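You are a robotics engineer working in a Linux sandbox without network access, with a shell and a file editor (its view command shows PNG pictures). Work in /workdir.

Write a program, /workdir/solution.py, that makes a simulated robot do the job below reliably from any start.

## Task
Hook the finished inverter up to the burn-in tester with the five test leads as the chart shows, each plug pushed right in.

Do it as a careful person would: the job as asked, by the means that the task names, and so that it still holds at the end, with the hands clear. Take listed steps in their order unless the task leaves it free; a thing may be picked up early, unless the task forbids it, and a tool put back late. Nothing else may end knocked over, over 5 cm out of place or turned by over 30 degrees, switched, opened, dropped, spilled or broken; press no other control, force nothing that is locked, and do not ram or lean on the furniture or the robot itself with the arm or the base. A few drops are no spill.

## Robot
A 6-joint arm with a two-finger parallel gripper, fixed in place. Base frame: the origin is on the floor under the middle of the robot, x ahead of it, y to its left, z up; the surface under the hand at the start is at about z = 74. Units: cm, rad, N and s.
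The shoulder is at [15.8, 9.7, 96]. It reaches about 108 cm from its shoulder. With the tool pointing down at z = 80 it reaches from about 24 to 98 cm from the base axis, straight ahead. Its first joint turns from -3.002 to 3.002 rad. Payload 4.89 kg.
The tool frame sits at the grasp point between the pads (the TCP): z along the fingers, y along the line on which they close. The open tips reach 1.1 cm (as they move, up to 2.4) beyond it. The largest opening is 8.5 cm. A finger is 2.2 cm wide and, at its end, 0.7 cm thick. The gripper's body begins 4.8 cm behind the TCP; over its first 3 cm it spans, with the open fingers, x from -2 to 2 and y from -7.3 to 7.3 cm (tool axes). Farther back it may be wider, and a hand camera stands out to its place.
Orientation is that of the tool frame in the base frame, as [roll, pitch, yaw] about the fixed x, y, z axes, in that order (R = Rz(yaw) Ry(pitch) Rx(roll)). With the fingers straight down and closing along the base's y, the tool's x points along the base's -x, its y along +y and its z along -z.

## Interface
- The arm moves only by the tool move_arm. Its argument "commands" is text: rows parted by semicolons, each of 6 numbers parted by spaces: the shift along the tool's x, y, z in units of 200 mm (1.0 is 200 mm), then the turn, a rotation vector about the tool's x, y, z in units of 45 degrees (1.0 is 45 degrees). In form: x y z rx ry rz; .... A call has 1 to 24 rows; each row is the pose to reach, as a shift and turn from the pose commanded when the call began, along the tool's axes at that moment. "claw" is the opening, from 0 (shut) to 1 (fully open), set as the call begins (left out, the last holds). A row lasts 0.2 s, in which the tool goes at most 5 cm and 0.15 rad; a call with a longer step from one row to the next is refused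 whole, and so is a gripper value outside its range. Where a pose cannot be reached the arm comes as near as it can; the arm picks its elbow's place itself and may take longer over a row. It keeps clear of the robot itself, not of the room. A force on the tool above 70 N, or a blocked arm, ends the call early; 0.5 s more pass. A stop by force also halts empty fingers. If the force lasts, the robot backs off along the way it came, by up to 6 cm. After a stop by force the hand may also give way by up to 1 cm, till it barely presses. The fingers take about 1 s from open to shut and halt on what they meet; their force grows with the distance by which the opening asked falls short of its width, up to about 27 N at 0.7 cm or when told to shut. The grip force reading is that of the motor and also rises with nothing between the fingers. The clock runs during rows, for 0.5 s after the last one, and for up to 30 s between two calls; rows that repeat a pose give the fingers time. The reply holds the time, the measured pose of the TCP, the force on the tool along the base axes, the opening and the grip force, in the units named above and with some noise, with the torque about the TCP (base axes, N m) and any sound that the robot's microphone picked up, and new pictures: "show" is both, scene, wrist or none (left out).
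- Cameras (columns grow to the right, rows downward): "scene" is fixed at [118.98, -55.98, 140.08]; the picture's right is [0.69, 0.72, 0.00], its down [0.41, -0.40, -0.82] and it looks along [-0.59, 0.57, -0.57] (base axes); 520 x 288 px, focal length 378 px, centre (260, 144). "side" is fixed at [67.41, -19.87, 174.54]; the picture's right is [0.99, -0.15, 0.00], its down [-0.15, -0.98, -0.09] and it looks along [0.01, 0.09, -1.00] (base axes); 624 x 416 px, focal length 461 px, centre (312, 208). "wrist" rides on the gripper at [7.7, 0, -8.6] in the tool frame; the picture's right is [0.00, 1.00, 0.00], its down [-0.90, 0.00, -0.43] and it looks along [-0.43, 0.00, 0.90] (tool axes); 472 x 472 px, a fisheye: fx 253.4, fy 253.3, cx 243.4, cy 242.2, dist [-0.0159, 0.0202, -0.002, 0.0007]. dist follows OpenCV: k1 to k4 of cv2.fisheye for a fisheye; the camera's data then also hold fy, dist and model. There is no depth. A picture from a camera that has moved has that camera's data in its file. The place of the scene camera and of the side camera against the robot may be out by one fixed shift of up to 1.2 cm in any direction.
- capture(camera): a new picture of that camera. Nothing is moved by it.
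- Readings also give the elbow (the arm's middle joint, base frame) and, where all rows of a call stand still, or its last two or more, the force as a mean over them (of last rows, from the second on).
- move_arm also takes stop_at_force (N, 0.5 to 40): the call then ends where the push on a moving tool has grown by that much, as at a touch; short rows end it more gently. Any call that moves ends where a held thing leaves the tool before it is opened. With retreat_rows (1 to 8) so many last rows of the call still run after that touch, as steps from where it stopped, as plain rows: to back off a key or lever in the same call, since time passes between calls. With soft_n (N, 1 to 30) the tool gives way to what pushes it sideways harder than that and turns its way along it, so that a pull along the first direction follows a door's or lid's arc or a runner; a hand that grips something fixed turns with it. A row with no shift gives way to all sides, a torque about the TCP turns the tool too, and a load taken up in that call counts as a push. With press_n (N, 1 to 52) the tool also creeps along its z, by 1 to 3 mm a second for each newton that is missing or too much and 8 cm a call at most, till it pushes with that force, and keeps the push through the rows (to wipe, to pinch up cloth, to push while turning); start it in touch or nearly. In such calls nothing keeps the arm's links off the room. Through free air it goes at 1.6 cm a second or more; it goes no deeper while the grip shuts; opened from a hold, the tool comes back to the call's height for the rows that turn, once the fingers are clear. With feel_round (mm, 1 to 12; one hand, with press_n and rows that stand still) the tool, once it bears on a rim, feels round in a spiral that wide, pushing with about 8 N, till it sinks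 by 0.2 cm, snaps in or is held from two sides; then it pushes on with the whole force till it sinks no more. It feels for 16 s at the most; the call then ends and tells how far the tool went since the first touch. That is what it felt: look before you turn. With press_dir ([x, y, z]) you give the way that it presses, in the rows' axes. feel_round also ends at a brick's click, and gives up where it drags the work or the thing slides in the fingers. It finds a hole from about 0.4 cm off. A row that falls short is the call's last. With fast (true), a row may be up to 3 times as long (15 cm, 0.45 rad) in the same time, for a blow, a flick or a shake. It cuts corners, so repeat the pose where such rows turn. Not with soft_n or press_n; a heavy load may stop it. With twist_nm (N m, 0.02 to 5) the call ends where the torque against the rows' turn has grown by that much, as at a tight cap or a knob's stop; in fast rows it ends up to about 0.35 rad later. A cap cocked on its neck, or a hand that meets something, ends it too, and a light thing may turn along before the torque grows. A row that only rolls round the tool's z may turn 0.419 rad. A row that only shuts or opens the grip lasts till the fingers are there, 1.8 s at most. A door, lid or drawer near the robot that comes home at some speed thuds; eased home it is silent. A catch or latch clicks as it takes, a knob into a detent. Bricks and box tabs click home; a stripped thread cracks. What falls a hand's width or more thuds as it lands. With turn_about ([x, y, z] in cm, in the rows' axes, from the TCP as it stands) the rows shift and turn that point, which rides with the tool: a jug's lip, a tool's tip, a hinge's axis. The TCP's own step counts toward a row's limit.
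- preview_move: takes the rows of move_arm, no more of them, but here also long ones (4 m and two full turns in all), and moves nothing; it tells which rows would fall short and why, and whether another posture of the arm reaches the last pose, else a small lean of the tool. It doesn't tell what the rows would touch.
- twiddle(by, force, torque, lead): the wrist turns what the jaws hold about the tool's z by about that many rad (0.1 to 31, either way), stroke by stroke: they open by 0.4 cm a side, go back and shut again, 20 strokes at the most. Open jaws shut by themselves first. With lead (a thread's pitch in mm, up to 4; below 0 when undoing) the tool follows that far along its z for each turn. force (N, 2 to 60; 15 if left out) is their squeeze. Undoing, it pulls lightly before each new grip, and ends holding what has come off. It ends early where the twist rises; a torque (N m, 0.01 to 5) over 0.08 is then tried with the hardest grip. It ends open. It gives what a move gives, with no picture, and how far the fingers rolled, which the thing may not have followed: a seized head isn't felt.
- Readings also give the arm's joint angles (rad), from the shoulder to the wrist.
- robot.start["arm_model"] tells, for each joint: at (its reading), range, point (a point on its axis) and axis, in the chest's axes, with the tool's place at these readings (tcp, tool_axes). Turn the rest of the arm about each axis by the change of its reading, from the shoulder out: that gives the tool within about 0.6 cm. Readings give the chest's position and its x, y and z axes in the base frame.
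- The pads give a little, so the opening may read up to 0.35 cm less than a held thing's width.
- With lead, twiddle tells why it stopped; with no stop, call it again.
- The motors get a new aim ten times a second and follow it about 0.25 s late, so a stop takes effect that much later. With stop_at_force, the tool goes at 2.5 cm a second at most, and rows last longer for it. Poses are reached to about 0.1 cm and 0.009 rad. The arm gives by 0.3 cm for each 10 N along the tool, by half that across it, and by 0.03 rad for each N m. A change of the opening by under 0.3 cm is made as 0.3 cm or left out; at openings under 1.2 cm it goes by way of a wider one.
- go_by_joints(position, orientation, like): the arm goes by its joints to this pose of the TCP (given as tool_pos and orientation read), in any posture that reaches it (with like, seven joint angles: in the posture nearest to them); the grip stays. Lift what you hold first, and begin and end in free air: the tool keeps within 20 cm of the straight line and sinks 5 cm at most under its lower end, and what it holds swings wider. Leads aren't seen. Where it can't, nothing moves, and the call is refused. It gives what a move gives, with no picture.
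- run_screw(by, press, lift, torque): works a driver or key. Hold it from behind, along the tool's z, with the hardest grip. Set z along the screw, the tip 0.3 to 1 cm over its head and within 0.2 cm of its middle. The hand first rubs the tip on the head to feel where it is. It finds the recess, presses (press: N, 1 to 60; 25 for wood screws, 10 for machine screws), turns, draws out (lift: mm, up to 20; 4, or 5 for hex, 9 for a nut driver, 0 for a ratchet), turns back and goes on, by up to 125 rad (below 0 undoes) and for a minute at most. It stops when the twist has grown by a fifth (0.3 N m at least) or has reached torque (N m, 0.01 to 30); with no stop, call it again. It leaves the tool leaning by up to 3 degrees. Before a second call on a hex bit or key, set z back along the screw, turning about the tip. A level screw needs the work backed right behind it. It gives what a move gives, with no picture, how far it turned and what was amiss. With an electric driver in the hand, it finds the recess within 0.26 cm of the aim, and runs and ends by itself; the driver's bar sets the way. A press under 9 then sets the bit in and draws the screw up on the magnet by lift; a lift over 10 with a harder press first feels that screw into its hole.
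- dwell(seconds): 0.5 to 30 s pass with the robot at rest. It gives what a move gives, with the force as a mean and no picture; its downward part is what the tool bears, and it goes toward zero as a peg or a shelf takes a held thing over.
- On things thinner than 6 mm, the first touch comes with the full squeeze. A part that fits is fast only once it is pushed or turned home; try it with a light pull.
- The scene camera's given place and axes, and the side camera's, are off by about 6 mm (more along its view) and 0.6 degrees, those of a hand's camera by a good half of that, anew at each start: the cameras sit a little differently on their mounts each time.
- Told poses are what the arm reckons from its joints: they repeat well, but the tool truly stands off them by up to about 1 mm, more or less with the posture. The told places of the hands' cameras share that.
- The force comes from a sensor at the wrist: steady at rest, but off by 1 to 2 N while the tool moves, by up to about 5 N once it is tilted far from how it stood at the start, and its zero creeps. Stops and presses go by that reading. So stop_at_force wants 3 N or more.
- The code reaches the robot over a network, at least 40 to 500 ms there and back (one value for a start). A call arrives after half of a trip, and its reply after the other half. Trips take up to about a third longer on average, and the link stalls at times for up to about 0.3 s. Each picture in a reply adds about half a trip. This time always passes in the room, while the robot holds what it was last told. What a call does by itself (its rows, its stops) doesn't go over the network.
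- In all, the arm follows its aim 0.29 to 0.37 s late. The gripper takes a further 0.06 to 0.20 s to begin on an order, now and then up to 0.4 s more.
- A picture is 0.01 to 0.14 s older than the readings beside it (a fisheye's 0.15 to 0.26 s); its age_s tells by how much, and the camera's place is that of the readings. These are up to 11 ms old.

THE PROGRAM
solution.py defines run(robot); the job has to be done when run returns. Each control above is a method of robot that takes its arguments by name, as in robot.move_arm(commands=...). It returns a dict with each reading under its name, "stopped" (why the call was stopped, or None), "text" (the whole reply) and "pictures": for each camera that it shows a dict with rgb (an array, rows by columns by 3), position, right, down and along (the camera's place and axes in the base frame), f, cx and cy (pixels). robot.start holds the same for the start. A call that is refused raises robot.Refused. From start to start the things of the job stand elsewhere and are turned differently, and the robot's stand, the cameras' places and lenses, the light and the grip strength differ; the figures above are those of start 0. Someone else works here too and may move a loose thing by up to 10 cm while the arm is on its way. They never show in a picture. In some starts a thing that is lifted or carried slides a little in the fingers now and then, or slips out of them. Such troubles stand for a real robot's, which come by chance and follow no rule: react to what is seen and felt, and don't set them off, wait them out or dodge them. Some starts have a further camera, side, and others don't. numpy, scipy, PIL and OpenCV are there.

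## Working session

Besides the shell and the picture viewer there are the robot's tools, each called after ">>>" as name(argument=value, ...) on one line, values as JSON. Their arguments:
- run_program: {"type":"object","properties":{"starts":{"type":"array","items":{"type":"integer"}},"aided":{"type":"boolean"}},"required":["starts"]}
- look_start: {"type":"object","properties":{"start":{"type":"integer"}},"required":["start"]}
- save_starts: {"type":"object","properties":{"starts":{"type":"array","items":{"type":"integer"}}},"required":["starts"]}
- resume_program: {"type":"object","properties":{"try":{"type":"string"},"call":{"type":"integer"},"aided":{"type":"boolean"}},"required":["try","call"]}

Start 0 reads:
time: 0.0
tool_pos: [43.64, -18.85, 102.53]
orientation: [-3.14, 0.0, 3.14]
ft_force: [0.0, 0.0, 0.0]
ft_torque: [0.0, 0.0, 0.0]
finger_gap: 8.51
gripper_force: 0.1
joint angles: [-0.787, -0.183, 0.0, 2.04, 1.859, 1.571, -0.787]
elbow: [1.0, 6.0, 137.8]
chest position: [-0.03, -0.01, 95.99]
chest axes: [[1.0, -0.0004, 0.0], [0.0004, 1.0, 0.0], [0.0, 0.0, 1.0]]
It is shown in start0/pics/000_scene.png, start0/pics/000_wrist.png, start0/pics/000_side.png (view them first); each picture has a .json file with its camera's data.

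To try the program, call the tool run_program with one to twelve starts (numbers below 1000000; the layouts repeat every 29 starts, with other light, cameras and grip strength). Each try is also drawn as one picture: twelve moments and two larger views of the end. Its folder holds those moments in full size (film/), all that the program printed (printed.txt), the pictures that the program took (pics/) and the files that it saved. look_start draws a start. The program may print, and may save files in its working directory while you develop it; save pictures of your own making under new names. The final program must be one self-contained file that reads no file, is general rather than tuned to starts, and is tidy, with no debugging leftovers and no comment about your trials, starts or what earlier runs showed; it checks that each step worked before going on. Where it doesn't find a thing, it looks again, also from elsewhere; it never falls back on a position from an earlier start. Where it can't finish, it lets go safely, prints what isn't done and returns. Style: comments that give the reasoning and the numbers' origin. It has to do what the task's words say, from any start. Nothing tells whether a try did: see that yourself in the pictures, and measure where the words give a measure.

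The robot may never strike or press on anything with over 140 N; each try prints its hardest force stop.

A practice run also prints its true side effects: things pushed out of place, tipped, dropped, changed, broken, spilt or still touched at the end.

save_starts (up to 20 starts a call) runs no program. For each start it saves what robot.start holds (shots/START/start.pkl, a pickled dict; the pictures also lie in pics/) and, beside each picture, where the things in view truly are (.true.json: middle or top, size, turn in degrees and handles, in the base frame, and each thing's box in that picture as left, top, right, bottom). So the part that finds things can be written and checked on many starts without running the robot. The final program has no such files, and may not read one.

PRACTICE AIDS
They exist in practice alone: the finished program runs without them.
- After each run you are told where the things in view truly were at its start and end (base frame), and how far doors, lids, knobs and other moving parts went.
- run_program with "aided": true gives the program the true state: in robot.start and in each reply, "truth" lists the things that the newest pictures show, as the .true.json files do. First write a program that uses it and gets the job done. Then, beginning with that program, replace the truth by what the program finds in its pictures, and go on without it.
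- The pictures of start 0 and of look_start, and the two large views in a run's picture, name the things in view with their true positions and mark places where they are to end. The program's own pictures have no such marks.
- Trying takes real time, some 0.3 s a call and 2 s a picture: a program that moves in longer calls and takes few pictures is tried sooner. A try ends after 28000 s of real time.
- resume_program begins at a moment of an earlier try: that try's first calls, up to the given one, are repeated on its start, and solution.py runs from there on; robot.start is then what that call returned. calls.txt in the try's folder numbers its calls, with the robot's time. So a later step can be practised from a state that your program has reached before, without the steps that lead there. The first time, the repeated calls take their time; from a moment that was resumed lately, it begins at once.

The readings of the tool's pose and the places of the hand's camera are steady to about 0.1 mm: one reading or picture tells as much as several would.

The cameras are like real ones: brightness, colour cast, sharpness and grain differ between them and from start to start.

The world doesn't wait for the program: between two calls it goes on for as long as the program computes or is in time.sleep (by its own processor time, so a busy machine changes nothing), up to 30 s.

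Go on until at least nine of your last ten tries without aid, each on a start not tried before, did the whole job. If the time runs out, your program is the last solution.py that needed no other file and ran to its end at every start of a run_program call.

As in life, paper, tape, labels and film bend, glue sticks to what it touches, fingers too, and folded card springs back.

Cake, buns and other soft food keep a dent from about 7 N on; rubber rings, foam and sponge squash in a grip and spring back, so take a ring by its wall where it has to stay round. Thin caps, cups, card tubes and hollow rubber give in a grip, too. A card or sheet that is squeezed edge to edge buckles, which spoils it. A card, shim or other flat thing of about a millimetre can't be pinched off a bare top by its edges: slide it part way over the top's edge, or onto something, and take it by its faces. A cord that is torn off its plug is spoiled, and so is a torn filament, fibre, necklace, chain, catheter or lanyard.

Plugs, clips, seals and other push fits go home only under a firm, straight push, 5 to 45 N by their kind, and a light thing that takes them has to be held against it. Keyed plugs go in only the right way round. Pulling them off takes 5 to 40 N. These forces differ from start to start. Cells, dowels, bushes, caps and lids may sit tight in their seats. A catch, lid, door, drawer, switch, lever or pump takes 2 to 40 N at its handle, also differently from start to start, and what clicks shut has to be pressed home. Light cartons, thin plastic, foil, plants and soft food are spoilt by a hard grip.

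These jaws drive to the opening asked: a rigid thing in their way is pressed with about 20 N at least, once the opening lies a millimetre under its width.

```bash
cd /workdir && ls -laR . | head -50 && cat start0/pics/*.json; nproc; free -g; python3 -V
```

```text
.:
total 16
drwxr-xr-x  4 agent agent 4096 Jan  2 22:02 .
drwxr-xr-x 22 root  root  4096 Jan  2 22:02 ..
drwxr-xr-x  2 agent agent 4096 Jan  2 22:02 pics
drwxr-xr-x  3 agent agent 4096 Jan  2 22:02 start0

./pics:
total 8
drwxr-xr-x 2 agent agent 4096 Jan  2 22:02 .
drwxr-xr-x 4 agent agent 4096 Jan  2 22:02 ..

./start0:
total 12
drwxr-xr-x 3 agent agent 4096 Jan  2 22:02 .
drwxr-xr-x 4 agent agent 4096 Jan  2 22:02 ..
drwxr-xr-x 2 agent agent 4096 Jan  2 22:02 pics

./start0/pics:
total 888
drwxr-xr-x 2 agent agent   4096 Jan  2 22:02 .
drwxr-xr-x 3 agent agent   4096 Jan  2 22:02 ..
-rw-r--r-- 1 agent agent    197 Jan  1  1970 000_scene.json
-rw-r--r-- 1 agent agent 240642 Jan  1  1970 000_scene.png
-rw-r--r-- 1 agent agent    196 Jan  1  1970 000_side.json
-rw-r--r-- 1 agent agent 345812 Jan  1  1970 000_side.png
-rw-r--r-- 1 agent agent    272 Jan  1  1970 000_wrist.json
-rw-r--r-- 1 agent agent 297188 Jan  1  1970 000_wrist.png
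{"position": [118.98, -55.98, 140.08], "right": [0.6945, 0.7195, 0.0], "down": [0.4115, -0.3972, -0.8203], "along": [-0.5902, 0.5697, -0.5719], "f": 377.9, "cx": 260.0, "cy": 144.0, "age_s": 0.083}{"position": [67.41, -19.87, 174.54], "right": [0.989, -0.1482, 0.0], "down": [-0.1476, -0.9848, -0.0918], "along": [0.0136, 0.0908, -0.9958], "f": 461.2, "cx": 312.0, "cy": 208.0, "age_s": 0.074}{"position": [35.95, -18.85, 111.18], "right": [0.0016, 1.0, -0.0008], "down": [0.9021, -0.0011, 0.4316], "along": [0.4316, -0.0014, -0.9021], "f": 253.4, "cx": 243.4, "cy": 242.2, "fy": 253.3, "dist": [-0.0159, 0.0202, -0.002, 0.0007], "model": "fisheye", "age_s": 0.225}2
               total        used        free      shared  buff/cache   available
Mem:               3           0           3           0           0           3
Swap:              0           0           0
Python 3.13.15
```

View /workdir/start0/pics/000_scene.png

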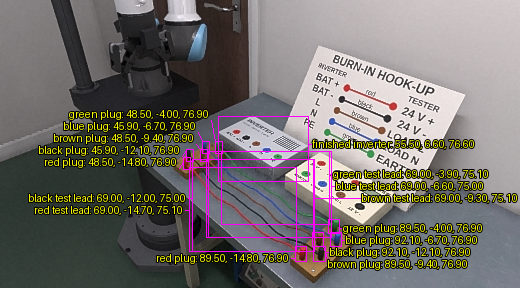

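View /workdir/start0/pics/000_wrist.png

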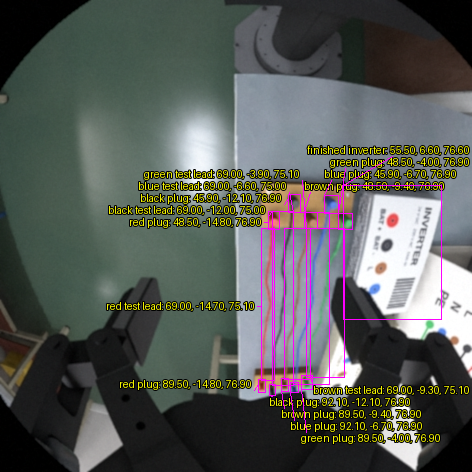

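View /workdir/start0/pics/000_side.png

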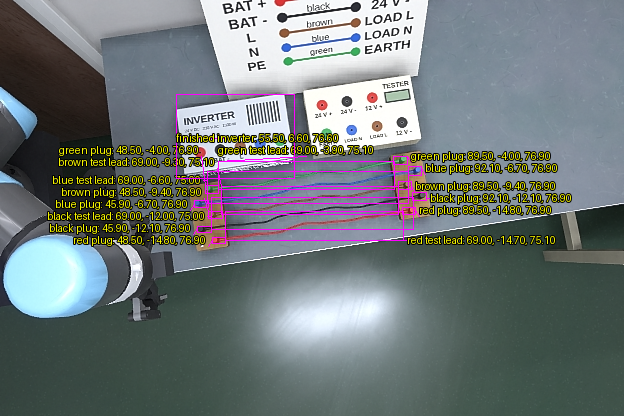

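>>> save_starts(starts=[0,1,2,3,4,5,6,7,8,9,10,11,12,13,14,15,16,17,18,19])

```text
shots/0: start.pkl, pics/000_scene.true.json, pics/000_wrist.true.json, pics/000_side.true.json
shots/1: start.pkl, pics/000_scene.true.json, pics/000_wrist.true.json, pics/000_side.true.json
shots/2: start.pkl, pics/000_scene.true.json, pics/000_wrist.true.json, pics/000_side.true.json
shots/3: start.pkl, pics/000_scene.true.json, pics/000_wrist.true.json, pics/000_side.true.json
shots/4: start.pkl, pics/000_scene.true.json, pics/000_wrist.true.json, pics/000_side.true.json
shots/5: start.pkl, pics/000_scene.true.json, pics/000_wrist.true.json, pics/000_side.true.json
shots/6: start.pkl, pics/000_scene.true.json, pics/000_wrist.true.json, pics/000_side.true.json
shots/7: start.pkl, pics/000_scene.true.json, pics/000_wrist.true.json, pics/000_side.true.json
shots/8: start.pkl, pics/000_scene.true.json, pics/000_wrist.true.json, pics/000_side.true.json
shots/9: start.pkl, pics/000_scene.true.json, pics/000_wrist.true.json, pics/000_side.true.json
shots/10: start.pkl, pics/000_scene.true.json, pics/000_wrist.true.json, pics/000_side.true.json
shots/11: start.pkl, pics/000_scene.true.json, pics/000_wrist.true.json, pics/000_side.true.json
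shots/12: start.pkl, pics/000_scene.true.json, pics/000_wrist.true.json, pics/000_side.true.json
shots/13: start.pkl, pics/000_scene.true.json, pics/000_wrist.true.json, pics/000_side.true.json
shots/14: start.pkl, pics/000_scene.true.json, pics/000_wrist.true.json, pics/000_side.true.json
shots/15: start.pkl, pics/000_scene.true.json, pics/000_wrist.true.json, pics/000_side.true.json
shots/16: start.pkl, pics/000_scene.true.json, pics/000_wrist.true.json, pics/000_side.true.json
shots/17: start.pkl, pics/000_scene.true.json, pics/000_wrist.true.json, pics/000_side.true.json
shots/18: start.pkl, pics/000_scene.true.json, pics/000_wrist.true.json, pics/000_side.true.json
shots/19: start.pkl, pics/000_scene.true.json, pics/000_wrist.true.json, pics/000_side.true.json
```

```bash
cd /workdir && ls shots/0 shots/0/pics; cat shots/0/pics/000_side.true.json; python3 -c "
import pickle
d=pickle.load(open('shots/0/start.pkl','rb'))
for k,v in d.items():
    if k=='pictures':
        for c,p in v.items(): print(c,{a:(b.shape if hasattr(b,'shape') else b) for a,b in p.items()})
    else: print(k,v)
"; pip list 2>/dev/null
```

```text
shots/0:
pics
start.pkl

shots/0/pics:
000_scene.json
000_scene.png
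000_scene.true.json
000_side.json
000_side.png
000_side.true.json
000_wrist.json
000_wrist.png
000_wrist.true.json
{"time_s": 0.0, "things": [{"name": "red test lead", "centre": [69.0, -14.7, 75.1], "corners": [[50.0, -14.8, 77.1], [88.0, -14.8, 77.1], [88.0, -14.8, 77.1], [50.0, -14.8, 77.1]], "top_z": 77.3, "box": [225, 211, 403, 240]}, {"name": "red plug", "centre": [48.5, -14.8, 76.9], "size": [1.3, 1.2, 5.0], "yaw": 0.0, "tilt": 0, "foot_top_z": [74.4, 79.4], "box": [212, 237, 225, 243]}, {"name": "red plug", "centre": [89.5, -14.8, 76.9], "size": [1.3, 1.2, 5.0], "yaw": 180.0, "tilt": 0, "foot_top_z": [74.4, 79.4], "box": [402, 207, 415, 214]}, {"name": "black test lead", "centre": [69.0, -12.0, 75.0], "corners": [[47.4, -12.1, 77.1], [90.6, -12.1, 77.1], [90.6, -12.1, 77.1], [47.4, -12.1, 77.1]], "top_z": 77.3, "box": [211, 197, 413, 229]}, {"name": "black plug", "centre": [45.9, -12.1, 76.9], "size": [1.3, 1.2, 5.0], "yaw": 0.0, "tilt": 0, "foot_top_z": [74.4, 79.4], "box": [197, 226, 211, 232]}, {"name": "black plug", "centre": [92.1, -12.1, 76.9], "size": [1.3, 1.2, 5.0], "yaw": 180.0, "tilt": 0, "foot_top_z": [74.4, 79.4], "box": [412, 192, 426, 200]}, {"name": "brown test lead", "centre": [69.0, -9.3, 75.1], "corners": [[50.0, -9.4, 77.1], [88.0, -9.4, 77.1], [88.0, -9.4, 77.1], [50.0, -9.4, 77.1]], "top_z": 77.3, "box": [221, 186, 398, 214]}, {"name": "brown plug", "centre": [48.5, -9.4, 76.9], "size": [1.3, 1.2, 5.0], "yaw": 0.0, "tilt": 0, "foot_top_z": [74.4, 79.4], "box": [208, 211, 222, 218]}, {"name": "brown plug", "centre": [89.5, -9.4, 76.9], "size": [1.3, 1.2, 5.0], "yaw": 180.0, "tilt": 0, "foot_top_z": [74.4, 79.4], "box": [398, 181, 411, 189]}, {"name": "blue test lead", "centre": [69.0, -6.6, 75.0], "corners": [[47.4, -6.7, 77.1], [90.6, -6.7, 77.1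], [90.6, -6.7, 77.1], [47.4, -6.7, 77.1]], "top_z": 77.3, "box": [207, 171, 408, 203]}, {"name": "blue plug", "centre": [45.9, -6.7, 76.9], "size": [1.3, 1.2, 5.0], "yaw": 0.0, "tilt": 0, "foot_top_z": [74.4, 79.4], "box": [194, 200, 208, 207]}, {"name": "blue plug", "centre": [92.1, -6.7, 76.9], "size": [1.3, 1.2, 5.0], "yaw": 180.0, "tilt": 0, "foot_top_z": [74.4, 79.4], "box": [408, 166, 421, 175]}, {"name": "green test lead", "centre": [69.0, -3.9, 75.1], "corners": [[50.0, -4.0, 77.1], [88.0, -4.0, 77.1], [88.0, -4.0, 77.1], [50.0, -4.0, 77.1]], "top_z": 77.3, "box": [218, 161, 394, 189]}, {"name": "green plug", "centre": [48.5, -4.0, 76.9], "size": [1.3, 1.2, 5.0], "yaw": 0.0, "tilt": 0, "foot_top_z": [74.4, 79.4], "box": [205, 185, 218, 193]}, {"name": "green plug", "centre": [89.5, -4.0, 76.9], "size": [1.3, 1.2, 5.0], "yaw": 180.0, "tilt": 0, "foot_top_z": [74.4, 79.4], "box": [393, 156, 407, 164]}, {"name": "finished inverter", "centre": [55.5, 6.6, 76.6], "size": [23.0, 14.0, 5.2], "yaw": 0.0, "tilt": 0, "foot_top_z": [74.0, 79.2], "box": [176, 94, 294, 178]}]}stopped None
text time: 0.0
tool_pos: [43.64, -18.85, 102.53]
orientation: [-3.14, 0.0, 3.14]
ft_force: [0.0, 0.0, 0.0]
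ft_torque: [0.0, 0.0, 0.0]
finger_gap: 8.51
gripper_force: 0.1
joint angles: [-0.787, -0.183, 0.0, 2.04, 1.859, 1.571, -0.787]
elbow: [1.0, 6.0, 137.8]
chest position: [-0.03, -0.01, 95.99]
chest axes: [[1.0, -0.0004, 0.0], [0.0004, 1.0, 0.0], [0.0, 0.0, 1.0]]
time 0.0
tool_pos [43.64, -18.85, 102.53]
orientation [-3.14, 0.0, 3.14]
ft_force [0.0, 0.0, 0.0]
ft_torque [0.0, 0.0, 0.0]
finger_gap 8.51
gripper_force 0.1
joint angles [-0.787, -0.183, 0.0, 2.04, 1.859, 1.571, -0.787]
elbow [1.0, 6.0, 137.8]
chest position [-0.03, -0.01, 95.99]
chest axes [[1.0, -0.0004, 0.0], [0.0004, 1.0, 0.0], [0.0, 0.0, 1.0]]
scene {'position': (3,), 'right': (3,), 'down': (3,), 'along': (3,), 'f': 377.9, 'cx': 260.0, 'cy': 144.0, 'age_s': 0.083, 'rgb': (288, 520, 3)}
wrist {'position': (3,), 'right': (3,), 'down': (3,), 'along': (3,), 'f': 253.4, 'cx': 243.4, 'cy': 242.2, 'fy': 253.3, 'dist': (4,), 'model': 'fisheye', 'age_s': 0.225, 'rgb': (472, 472, 3)}
side {'position': (3,), 'right': (3,), 'down': (3,), 'along': (3,), 'f': 461.2, 'cx': 312.0, 'cy': 208.0, 'age_s': 0.074, 'rgb': (416, 624, 3)}
arm_model {'at': [-0.78784, -0.18326, 0.0, 2.04064, 1.85895, 1.57149, -0.78679], 'range': [[-2.96706, 2.96706], [-1.65806, 1.95477], [0.0, 0.0], [0.03491, 2.86234], [-1.15192, 4.76475], [-2.96706, 2.96706], [-3.05433, 3.05433]], 'point': [[6.0, 0.0, 0.0], [15.78, 9.73, 0.0], [15.78, 9.73, 0.0], [1.03, 5.98, 41.79], [27.56, -20.67, 30.71], [36.56, -11.71, 30.71], [43.62, -18.81, 20.72]], 'axis': [[0.0, 0.0, 1.0], [0.7088, 0.7054, 0.0], [0.0, 0.0, 0.0], [0.7088, 0.7054, 0.0], [-0.7088, -0.7054, 0.0], [-0.7054, 0.7088, -0.0016], [0.0006, -0.0016, -1.0]], 'slides': [False, False, False, False, False, False, False], 'tcp': [43.63, -18.84, 6.52], 'tool_axes': [[-1.0, 0.0011, -0.0006], [0.0011, 1.0, -0.0016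], [0.0006, -0.0016, -1.0]]}
```

>>> save_starts(starts=[20,21,22,23,24,25,26,27,28,29,30,31,32,33,34,35,36,37,38,39])

```text
shots/20: start.pkl, pics/000_scene.true.json, pics/000_wrist.true.json, pics/000_side.true.json
shots/21: start.pkl, pics/000_scene.true.json, pics/000_wrist.true.json, pics/000_side.true.json
shots/22: start.pkl, pics/000_scene.true.json, pics/000_wrist.true.json, pics/000_side.true.json
shots/23: start.pkl, pics/000_scene.true.json, pics/000_wrist.true.json, pics/000_side.true.json
shots/24: start.pkl, pics/000_scene.true.json, pics/000_wrist.true.json, pics/000_side.true.json
shots/25: start.pkl, pics/000_scene.true.json, pics/000_wrist.true.json, pics/000_side.true.json
shots/26: start.pkl, pics/000_scene.true.json, pics/000_wrist.true.json, pics/000_side.true.json
shots/27: start.pkl, pics/000_scene.true.json, pics/000_wrist.true.json, pics/000_side.true.json
shots/28: start.pkl, pics/000_scene.true.json, pics/000_wrist.true.json, pics/000_side.true.json
shots/29: start.pkl, pics/000_scene.true.json, pics/000_wrist.true.json, pics/000_side.true.json
shots/30: start.pkl, pics/000_scene.true.json, pics/000_wrist.true.json, pics/000_side.true.json
shots/31: start.pkl, pics/000_scene.true.json, pics/000_wrist.true.json, pics/000_side.true.json
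shots/32: start.pkl, pics/000_scene.true.json, pics/000_wrist.true.json, pics/000_side.true.json
shots/33: start.pkl, pics/000_scene.true.json, pics/000_wrist.true.json, pics/000_side.true.json
shots/34: start.pkl, pics/000_scene.true.json, pics/000_wrist.true.json, pics/000_side.true.json
shots/35: start.pkl, pics/000_scene.true.json, pics/000_wrist.true.json, pics/000_side.true.json
shots/36: start.pkl, pics/000_scene.true.json, pics/000_wrist.true.json, pics/000_side.true.json
shots/37: start.pkl, pics/000_scene.true.json, pics/000_wrist.true.json, pics/000_side.true.json
shots/38: start.pkl, pics/000_scene.true.json, pics/000_wrist.true.json, pics/000_side.true.json
shots/39: start.pkl, pics/000_scene.true.json, pics/000_wrist.true.json, pics/000_side.true.json
```

```bash
cd /workdir && mkdir -p dev view && cat > dev/mont.py <<'E'
import pickle,sys,numpy as np,cv2
def load(s): return pickle.load(open(f'/workdir/shots/{s}/start.pkl','rb'))
if __name__=='__main__':
    cam=sys.argv[1]; ids=eval(sys.argv[2]); cols=int(sys.argv[3]); out=sys.argv[4]
    ims=[]
    for s in ids:
        d=load(s)
        if cam not in d['pictures']: continue
        im=d['pictures'][cam]['rgb'][:,:,::-1].copy()
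        cv2.putText(im,str(s),(5,20),0,0.7,(0,255,255),2); ims.append(im)
    H=max(i.shape[0] for i in ims);W=max(i.shape[1] for i in ims)
    rows=(len(ims)+cols-1)//cols
    M=np.zeros((H*rows,W*cols,3),np.uint8)
    for k,i in enumerate(ims): M[k//cols*H:k//cols*H+i.shape[0],k%cols*W:k%cols*W+i.shape[1]]=i
    cv2.imwrite(out,M)
E
python3 dev/mont.py scene "range(12)" 3 view/a.png; python3 dev/mont.py side "range(6)" 3 view/b.png
python3 - <<'E'
import sys,json; sys.path.insert(0,'dev')
from mont import *
for s in range(40):
    d=load(s)
    T={}
    th=[]
    for c in d['pictures']:
        for t in json.load(open(f'shots/{s}/pics/000_{c}.true.json'))['things']:
            if (t['name'],t['centre']) not in [(u['name'],u['centre']) for u in th]: th.append(t)
    inv=[t for t in th if 'invert' in t['name']]
    print(s,list(d['pictures']),d['tool_pos'],d['orientation'],d['chest position'],d['chest axes'][0],[(t['centre'],t['yaw'],t['size']) for t in inv], set(t['name'] for t in th if 'plug' not in t['name'] and 'lead' not in t['name']))
E
```

```text
0 ['scene', 'wrist', 'side'] [43.64, -18.85, 102.53] [-3.14, 0.0, 3.14] [-0.03, -0.01, 95.99] [1.0, -0.0004, 0.0] [([55.5, 6.6, 76.6], 0.0, [23.0, 14.0, 5.2])] {'finished inverter'}
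1 ['scene', 'wrist', 'side'] [55.82, 4.47, 100.88] [3.142, -0.002, -3.141] [-0.0, -0.01, 96.02] [1.0, 0.0, 0.0] [([55.5, 1.6, 76.6], 0.0, [23.0, 14.0, 5.2])] {'finished inverter'}
2 ['scene', 'wrist', 'side'] [48.5, -28.05, 103.36] [3.141, 0.0, 3.141] [-0.01, -0.01, 96.01] [1.0, 0.0, 0.0] [] set()
3 ['scene', 'wrist', 'side'] [54.75, -20.43, 109.78] [3.141, 0.0, -3.142] [-0.01, -0.01, 96.01] [1.0, -0.0004, 0.0] [([60.5, 6.6, 76.6], 0.0, [23.0, 14.0, 5.2])] {'finished inverter'}
4 ['scene', 'wrist', 'side'] [60.22, 11.04, 110.4] [3.141, 0.0, 3.14] [-0.0, 0.0, 96.0] [1.0, -0.0004, 0.0] [] {'hook-up chart'}
5 ['scene', 'wrist', 'side'] [54.75, 11.83, 100.89] [3.141, 0.0, -3.142] [-0.01, -0.0, 96.0] [1.0, 0.0, 0.0] [([60.5, 11.6, 76.6], 0.0, [23.0, 14.0, 5.2])] {'finished inverter'}
6 ['scene', 'wrist', 'side'] [58.01, 19.86, 109.6] [-3.142, 0.0, -3.142] [-0.0, 0.01, 96.01] [1.0, -0.0004, 0.0] [] {'hook-up chart'}
7 ['scene', 'wrist', 'side'] [56.0, -1.97, 108.51] [3.142, 0.0, 3.141] [0.0, 0.01, 96.0] [1.0, 0.0, 0.0] [([65.5, 11.6, 76.6], 0.0, [23.0, 14.0, 5.2])] {'finished inverter'}
8 ['scene', 'wrist', 'side'] [56.42, -10.23, 100.03] [-3.142, 0.0, 3.141] [-0.02, -0.01, 96.01] [1.0, 0.0, 0.0] [([60.5, 21.6, 76.6], 0.0, [23.0, 14.0, 5.2])] {'finished inverter'}
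9 ['scene', 'wrist', 'side'] [48.69, -4.64, 100.03] [-3.141, 0.0, 3.142] [0.01, -0.01, 96.0] [1.0, 0.0, 0.0] [([65.5, 6.6, 76.6], 0.0, [23.0, 14.0, 5.2])] {'finished inverter'}
10 ['scene', 'wrist', 'side'] [59.65, -19.1, 101.23] [-3.141, 0.0, -3.141] [-0.02, 0.0, 96.01] [1.0, 0.0, 0.0] [([60.5, 16.6, 76.6], 0.0, [23.0, 14.0, 5.2])] {'finished inverter'}
11 ['scene', 'wrist', 'side'] [52.33, -25.18, 107.26] [-3.14, 0.0, 3.14] [-0.0, 0.01, 96.02] [1.0, -0.0004, 0.0] [([60.5, 6.6, 76.6], 0.0, [23.0, 14.0, 5.2])] {'finished inverter'}
12 ['scene', 'wrist', 'side'] [48.29, -13.78, 100.47] [3.141, 0.0, -3.141] [-0.02, 0.01, 96.0] [1.0, 0.0, 0.0] [([60.5, 1.6, 76.6], 0.0, [23.0, 14.0, 5.2])] {'finished inverter'}
13 ['scene', 'wrist', 'side'] [56.96, -26.92, 107.84] [-3.141, 0.0, 3.14] [0.0, 0.0, 95.98] [1.0, -0.0004, 0.0] [] set()
14 ['scene', 'wrist', 'side'] [29.6, -31.81, 109.58] [-3.141, 0.001, -3.14] [0.0, -0.02, 96.01] [1.0, 0.0, 0.0] [] set()
15 ['scene', 'wrist', 'side'] [48.1, -14.61, 104.72] [-3.142, 0.0, 3.142] [0.0, -0.02, 96.02] [1.0, 0.0, 0.0] [([65.5, 11.6, 76.6], 0.0, [23.0, 14.0, 5.2])] {'finished inverter'}
16 ['scene', 'wrist', 'side'] [55.78, 5.57, 103.64] [3.141, 0.0, 3.141] [0.01, -0.02, 95.98] [1.0, 0.0, 0.0] [([60.5, 21.6, 76.6], 0.0, [23.0, 14.0, 5.2])] {'finished inverter'}
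17 ['scene', 'wrist', 'side'] [54.26, -31.78, 101.22] [-3.141, 0.0, 3.141] [-0.01, 0.01, 96.0] [1.0, 0.0, 0.0] [] set()
18 ['scene', 'wrist', 'side'] [55.7, -12.4, 110.42] [3.141, 0.0, 3.142] [-0.0, 0.0, 96.01] [1.0, -0.0004, 0.0] [([60.5, 16.6, 76.6], 0.0, [23.0, 14.0, 5.2])] {'finished inverter'}
19 ['scene', 'wrist', 'side'] [55.45, 7.92, 108.74] [3.141, 0.0, 3.14] [0.01, -0.0, 96.01] [1.0, -0.0004, 0.0] [([60.5, 11.6, 76.6], 0.0, [23.0, 14.0, 5.2])] {'finished inverter'}
20 ['scene', 'wrist', 'side'] [56.02, -2.8, 106.07] [3.142, 0.002, -3.14] [0.01, 0.01, 96.01] [1.0, 0.0, 0.0] [([55.5, 11.6, 76.6], 0.0, [23.0, 14.0, 5.2])] {'finished inverter'}
21 ['scene', 'wrist', 'side'] [48.83, -21.38, 103.0] [3.141, 0.0, -3.141] [0.01, 0.02, 96.01] [1.0, -0.0004, 0.0] [] set()
22 ['scene', 'wrist', 'side'] [47.29, -38.49, 103.22] [-3.141, 0.0, 3.142] [0.0, -0.01, 95.98] [1.0, 0.0, 0.0] [] set()
23 ['scene', 'wrist', 'side'] [40.21, 21.93, 110.8] [3.14, 0.004, -3.141] [0.0, -0.0, 96.0] [1.0, 0.0, 0.0] [] {'door lever'}
24 ['scene', 'wrist', 'side'] [54.31, 14.02, 101.57] [3.14, 0.002, -3.141] [0.01, -0.01, 96.0] [1.0, -0.0004, 0.0] [([60.5, 16.6, 76.6], 0.0, [23.0, 14.0, 5.2])] {'finished inverter'}
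25 ['scene', 'wrist', 'side'] [40.87, 28.25, 104.96] [3.142, 0.0, 3.141] [-0.0, 0.01, 95.99] [1.0, -0.0004, 0.0] [] {'door lever'}
26 ['scene', 'wrist', 'side'] [57.4, 12.42, 106.24] [3.141, 0.0, 3.14] [-0.0, 0.01, 96.0] [1.0, -0.0004, 0.0] [([60.5, 21.6, 76.6], 0.0, [23.0, 14.0, 5.2])] {'finished inverter'}
27 ['scene', 'wrist', 'side'] [29.57, 25.14, 104.46] [-3.14, 0.002, -3.141] [0.02, -0.0, 95.99] [1.0, -0.0004, 0.0] [] {'door lever'}
28 ['scene', 'wrist', 'side'] [52.41, -16.95, 103.69] [-3.141, 0.0, -3.141] [-0.02, 0.01, 95.98] [1.0, 0.0, 0.0] [([60.5, 16.6, 76.6], 0.0, [23.0, 14.0, 5.2])] {'finished inverter'}
29 ['scene', 'wrist', 'side'] [52.22, -32.97, 104.74] [-3.142, 0.002, -3.14] [-0.02, 0.01, 95.99] [1.0, 0.0, 0.0] [] set()
30 ['scene', 'wrist', 'side'] [56.0, 17.65, 109.77] [-3.141, 0.001, -3.142] [-0.01, -0.01, 95.99] [1.0, -0.0004, 0.0] [] {'hook-up chart'}
31 ['scene', 'wrist', 'side'] [34.72, 32.25, 102.08] [-3.139, 0.0, 3.141] [-0.0, -0.0, 96.01] [1.0, 0.0, 0.0] [] {'door lever'}
32 ['scene', 'wrist', 'side'] [52.32, 20.07, 104.5] [3.142, 0.0, 3.14] [0.01, 0.0, 96.0] [1.0, -0.0004, 0.0] [] {'hook-up chart'}
33 ['scene', 'wrist', 'side'] [34.35, -34.88, 102.27] [-3.141, 0.0, -3.14] [-0.01, 0.01, 96.01] [1.0, 0.0, 0.0] [] set()
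34 ['scene', 'wrist', 'side'] [53.07, 13.94, 104.47] [3.141, 0.0, 3.142] [-0.01, 0.0, 96.01] [1.0, -0.0004, 0.0] [([60.5, 11.6, 76.6], 0.0, [23.0, 14.0, 5.2])] {'finished inverter'}
35 ['scene', 'wrist', 'side'] [60.29, -2.99, 103.62] [-3.141, 0.0, 3.142] [0.01, -0.01, 96.0] [1.0, 0.0, 0.0] [([55.5, 11.6, 76.6], 0.0, [23.0, 14.0, 5.2])] {'finished inverter'}
36 ['scene', 'wrist', 'side'] [52.62, -21.53, 103.12] [3.141, -0.001, -3.142] [0.02, 0.0, 96.03] [1.0, -0.0004, 0.0] [([65.5, 11.6, 76.6], 0.0, [23.0, 14.0, 5.2])] {'finished inverter'}
37 ['scene', 'wrist', 'side'] [35.14, 29.26, 101.8] [-3.141, 0.0, 3.14] [-0.0, 0.01, 96.01] [1.0, -0.0004, 0.0] [] {'light switch rocker'}
38 ['scene', 'wrist', 'side'] [43.4, -14.6, 110.75] [-3.14, 0.0, -3.142] [0.01, -0.01, 96.02] [1.0, -0.0004, 0.0] [] set()
39 ['scene', 'wrist', 'side'] [45.64, -27.45, 103.39] [3.141, 0.0, 3.142] [0.0, -0.01, 96.0] [1.0, 0.0, 0.0] [] set()
```

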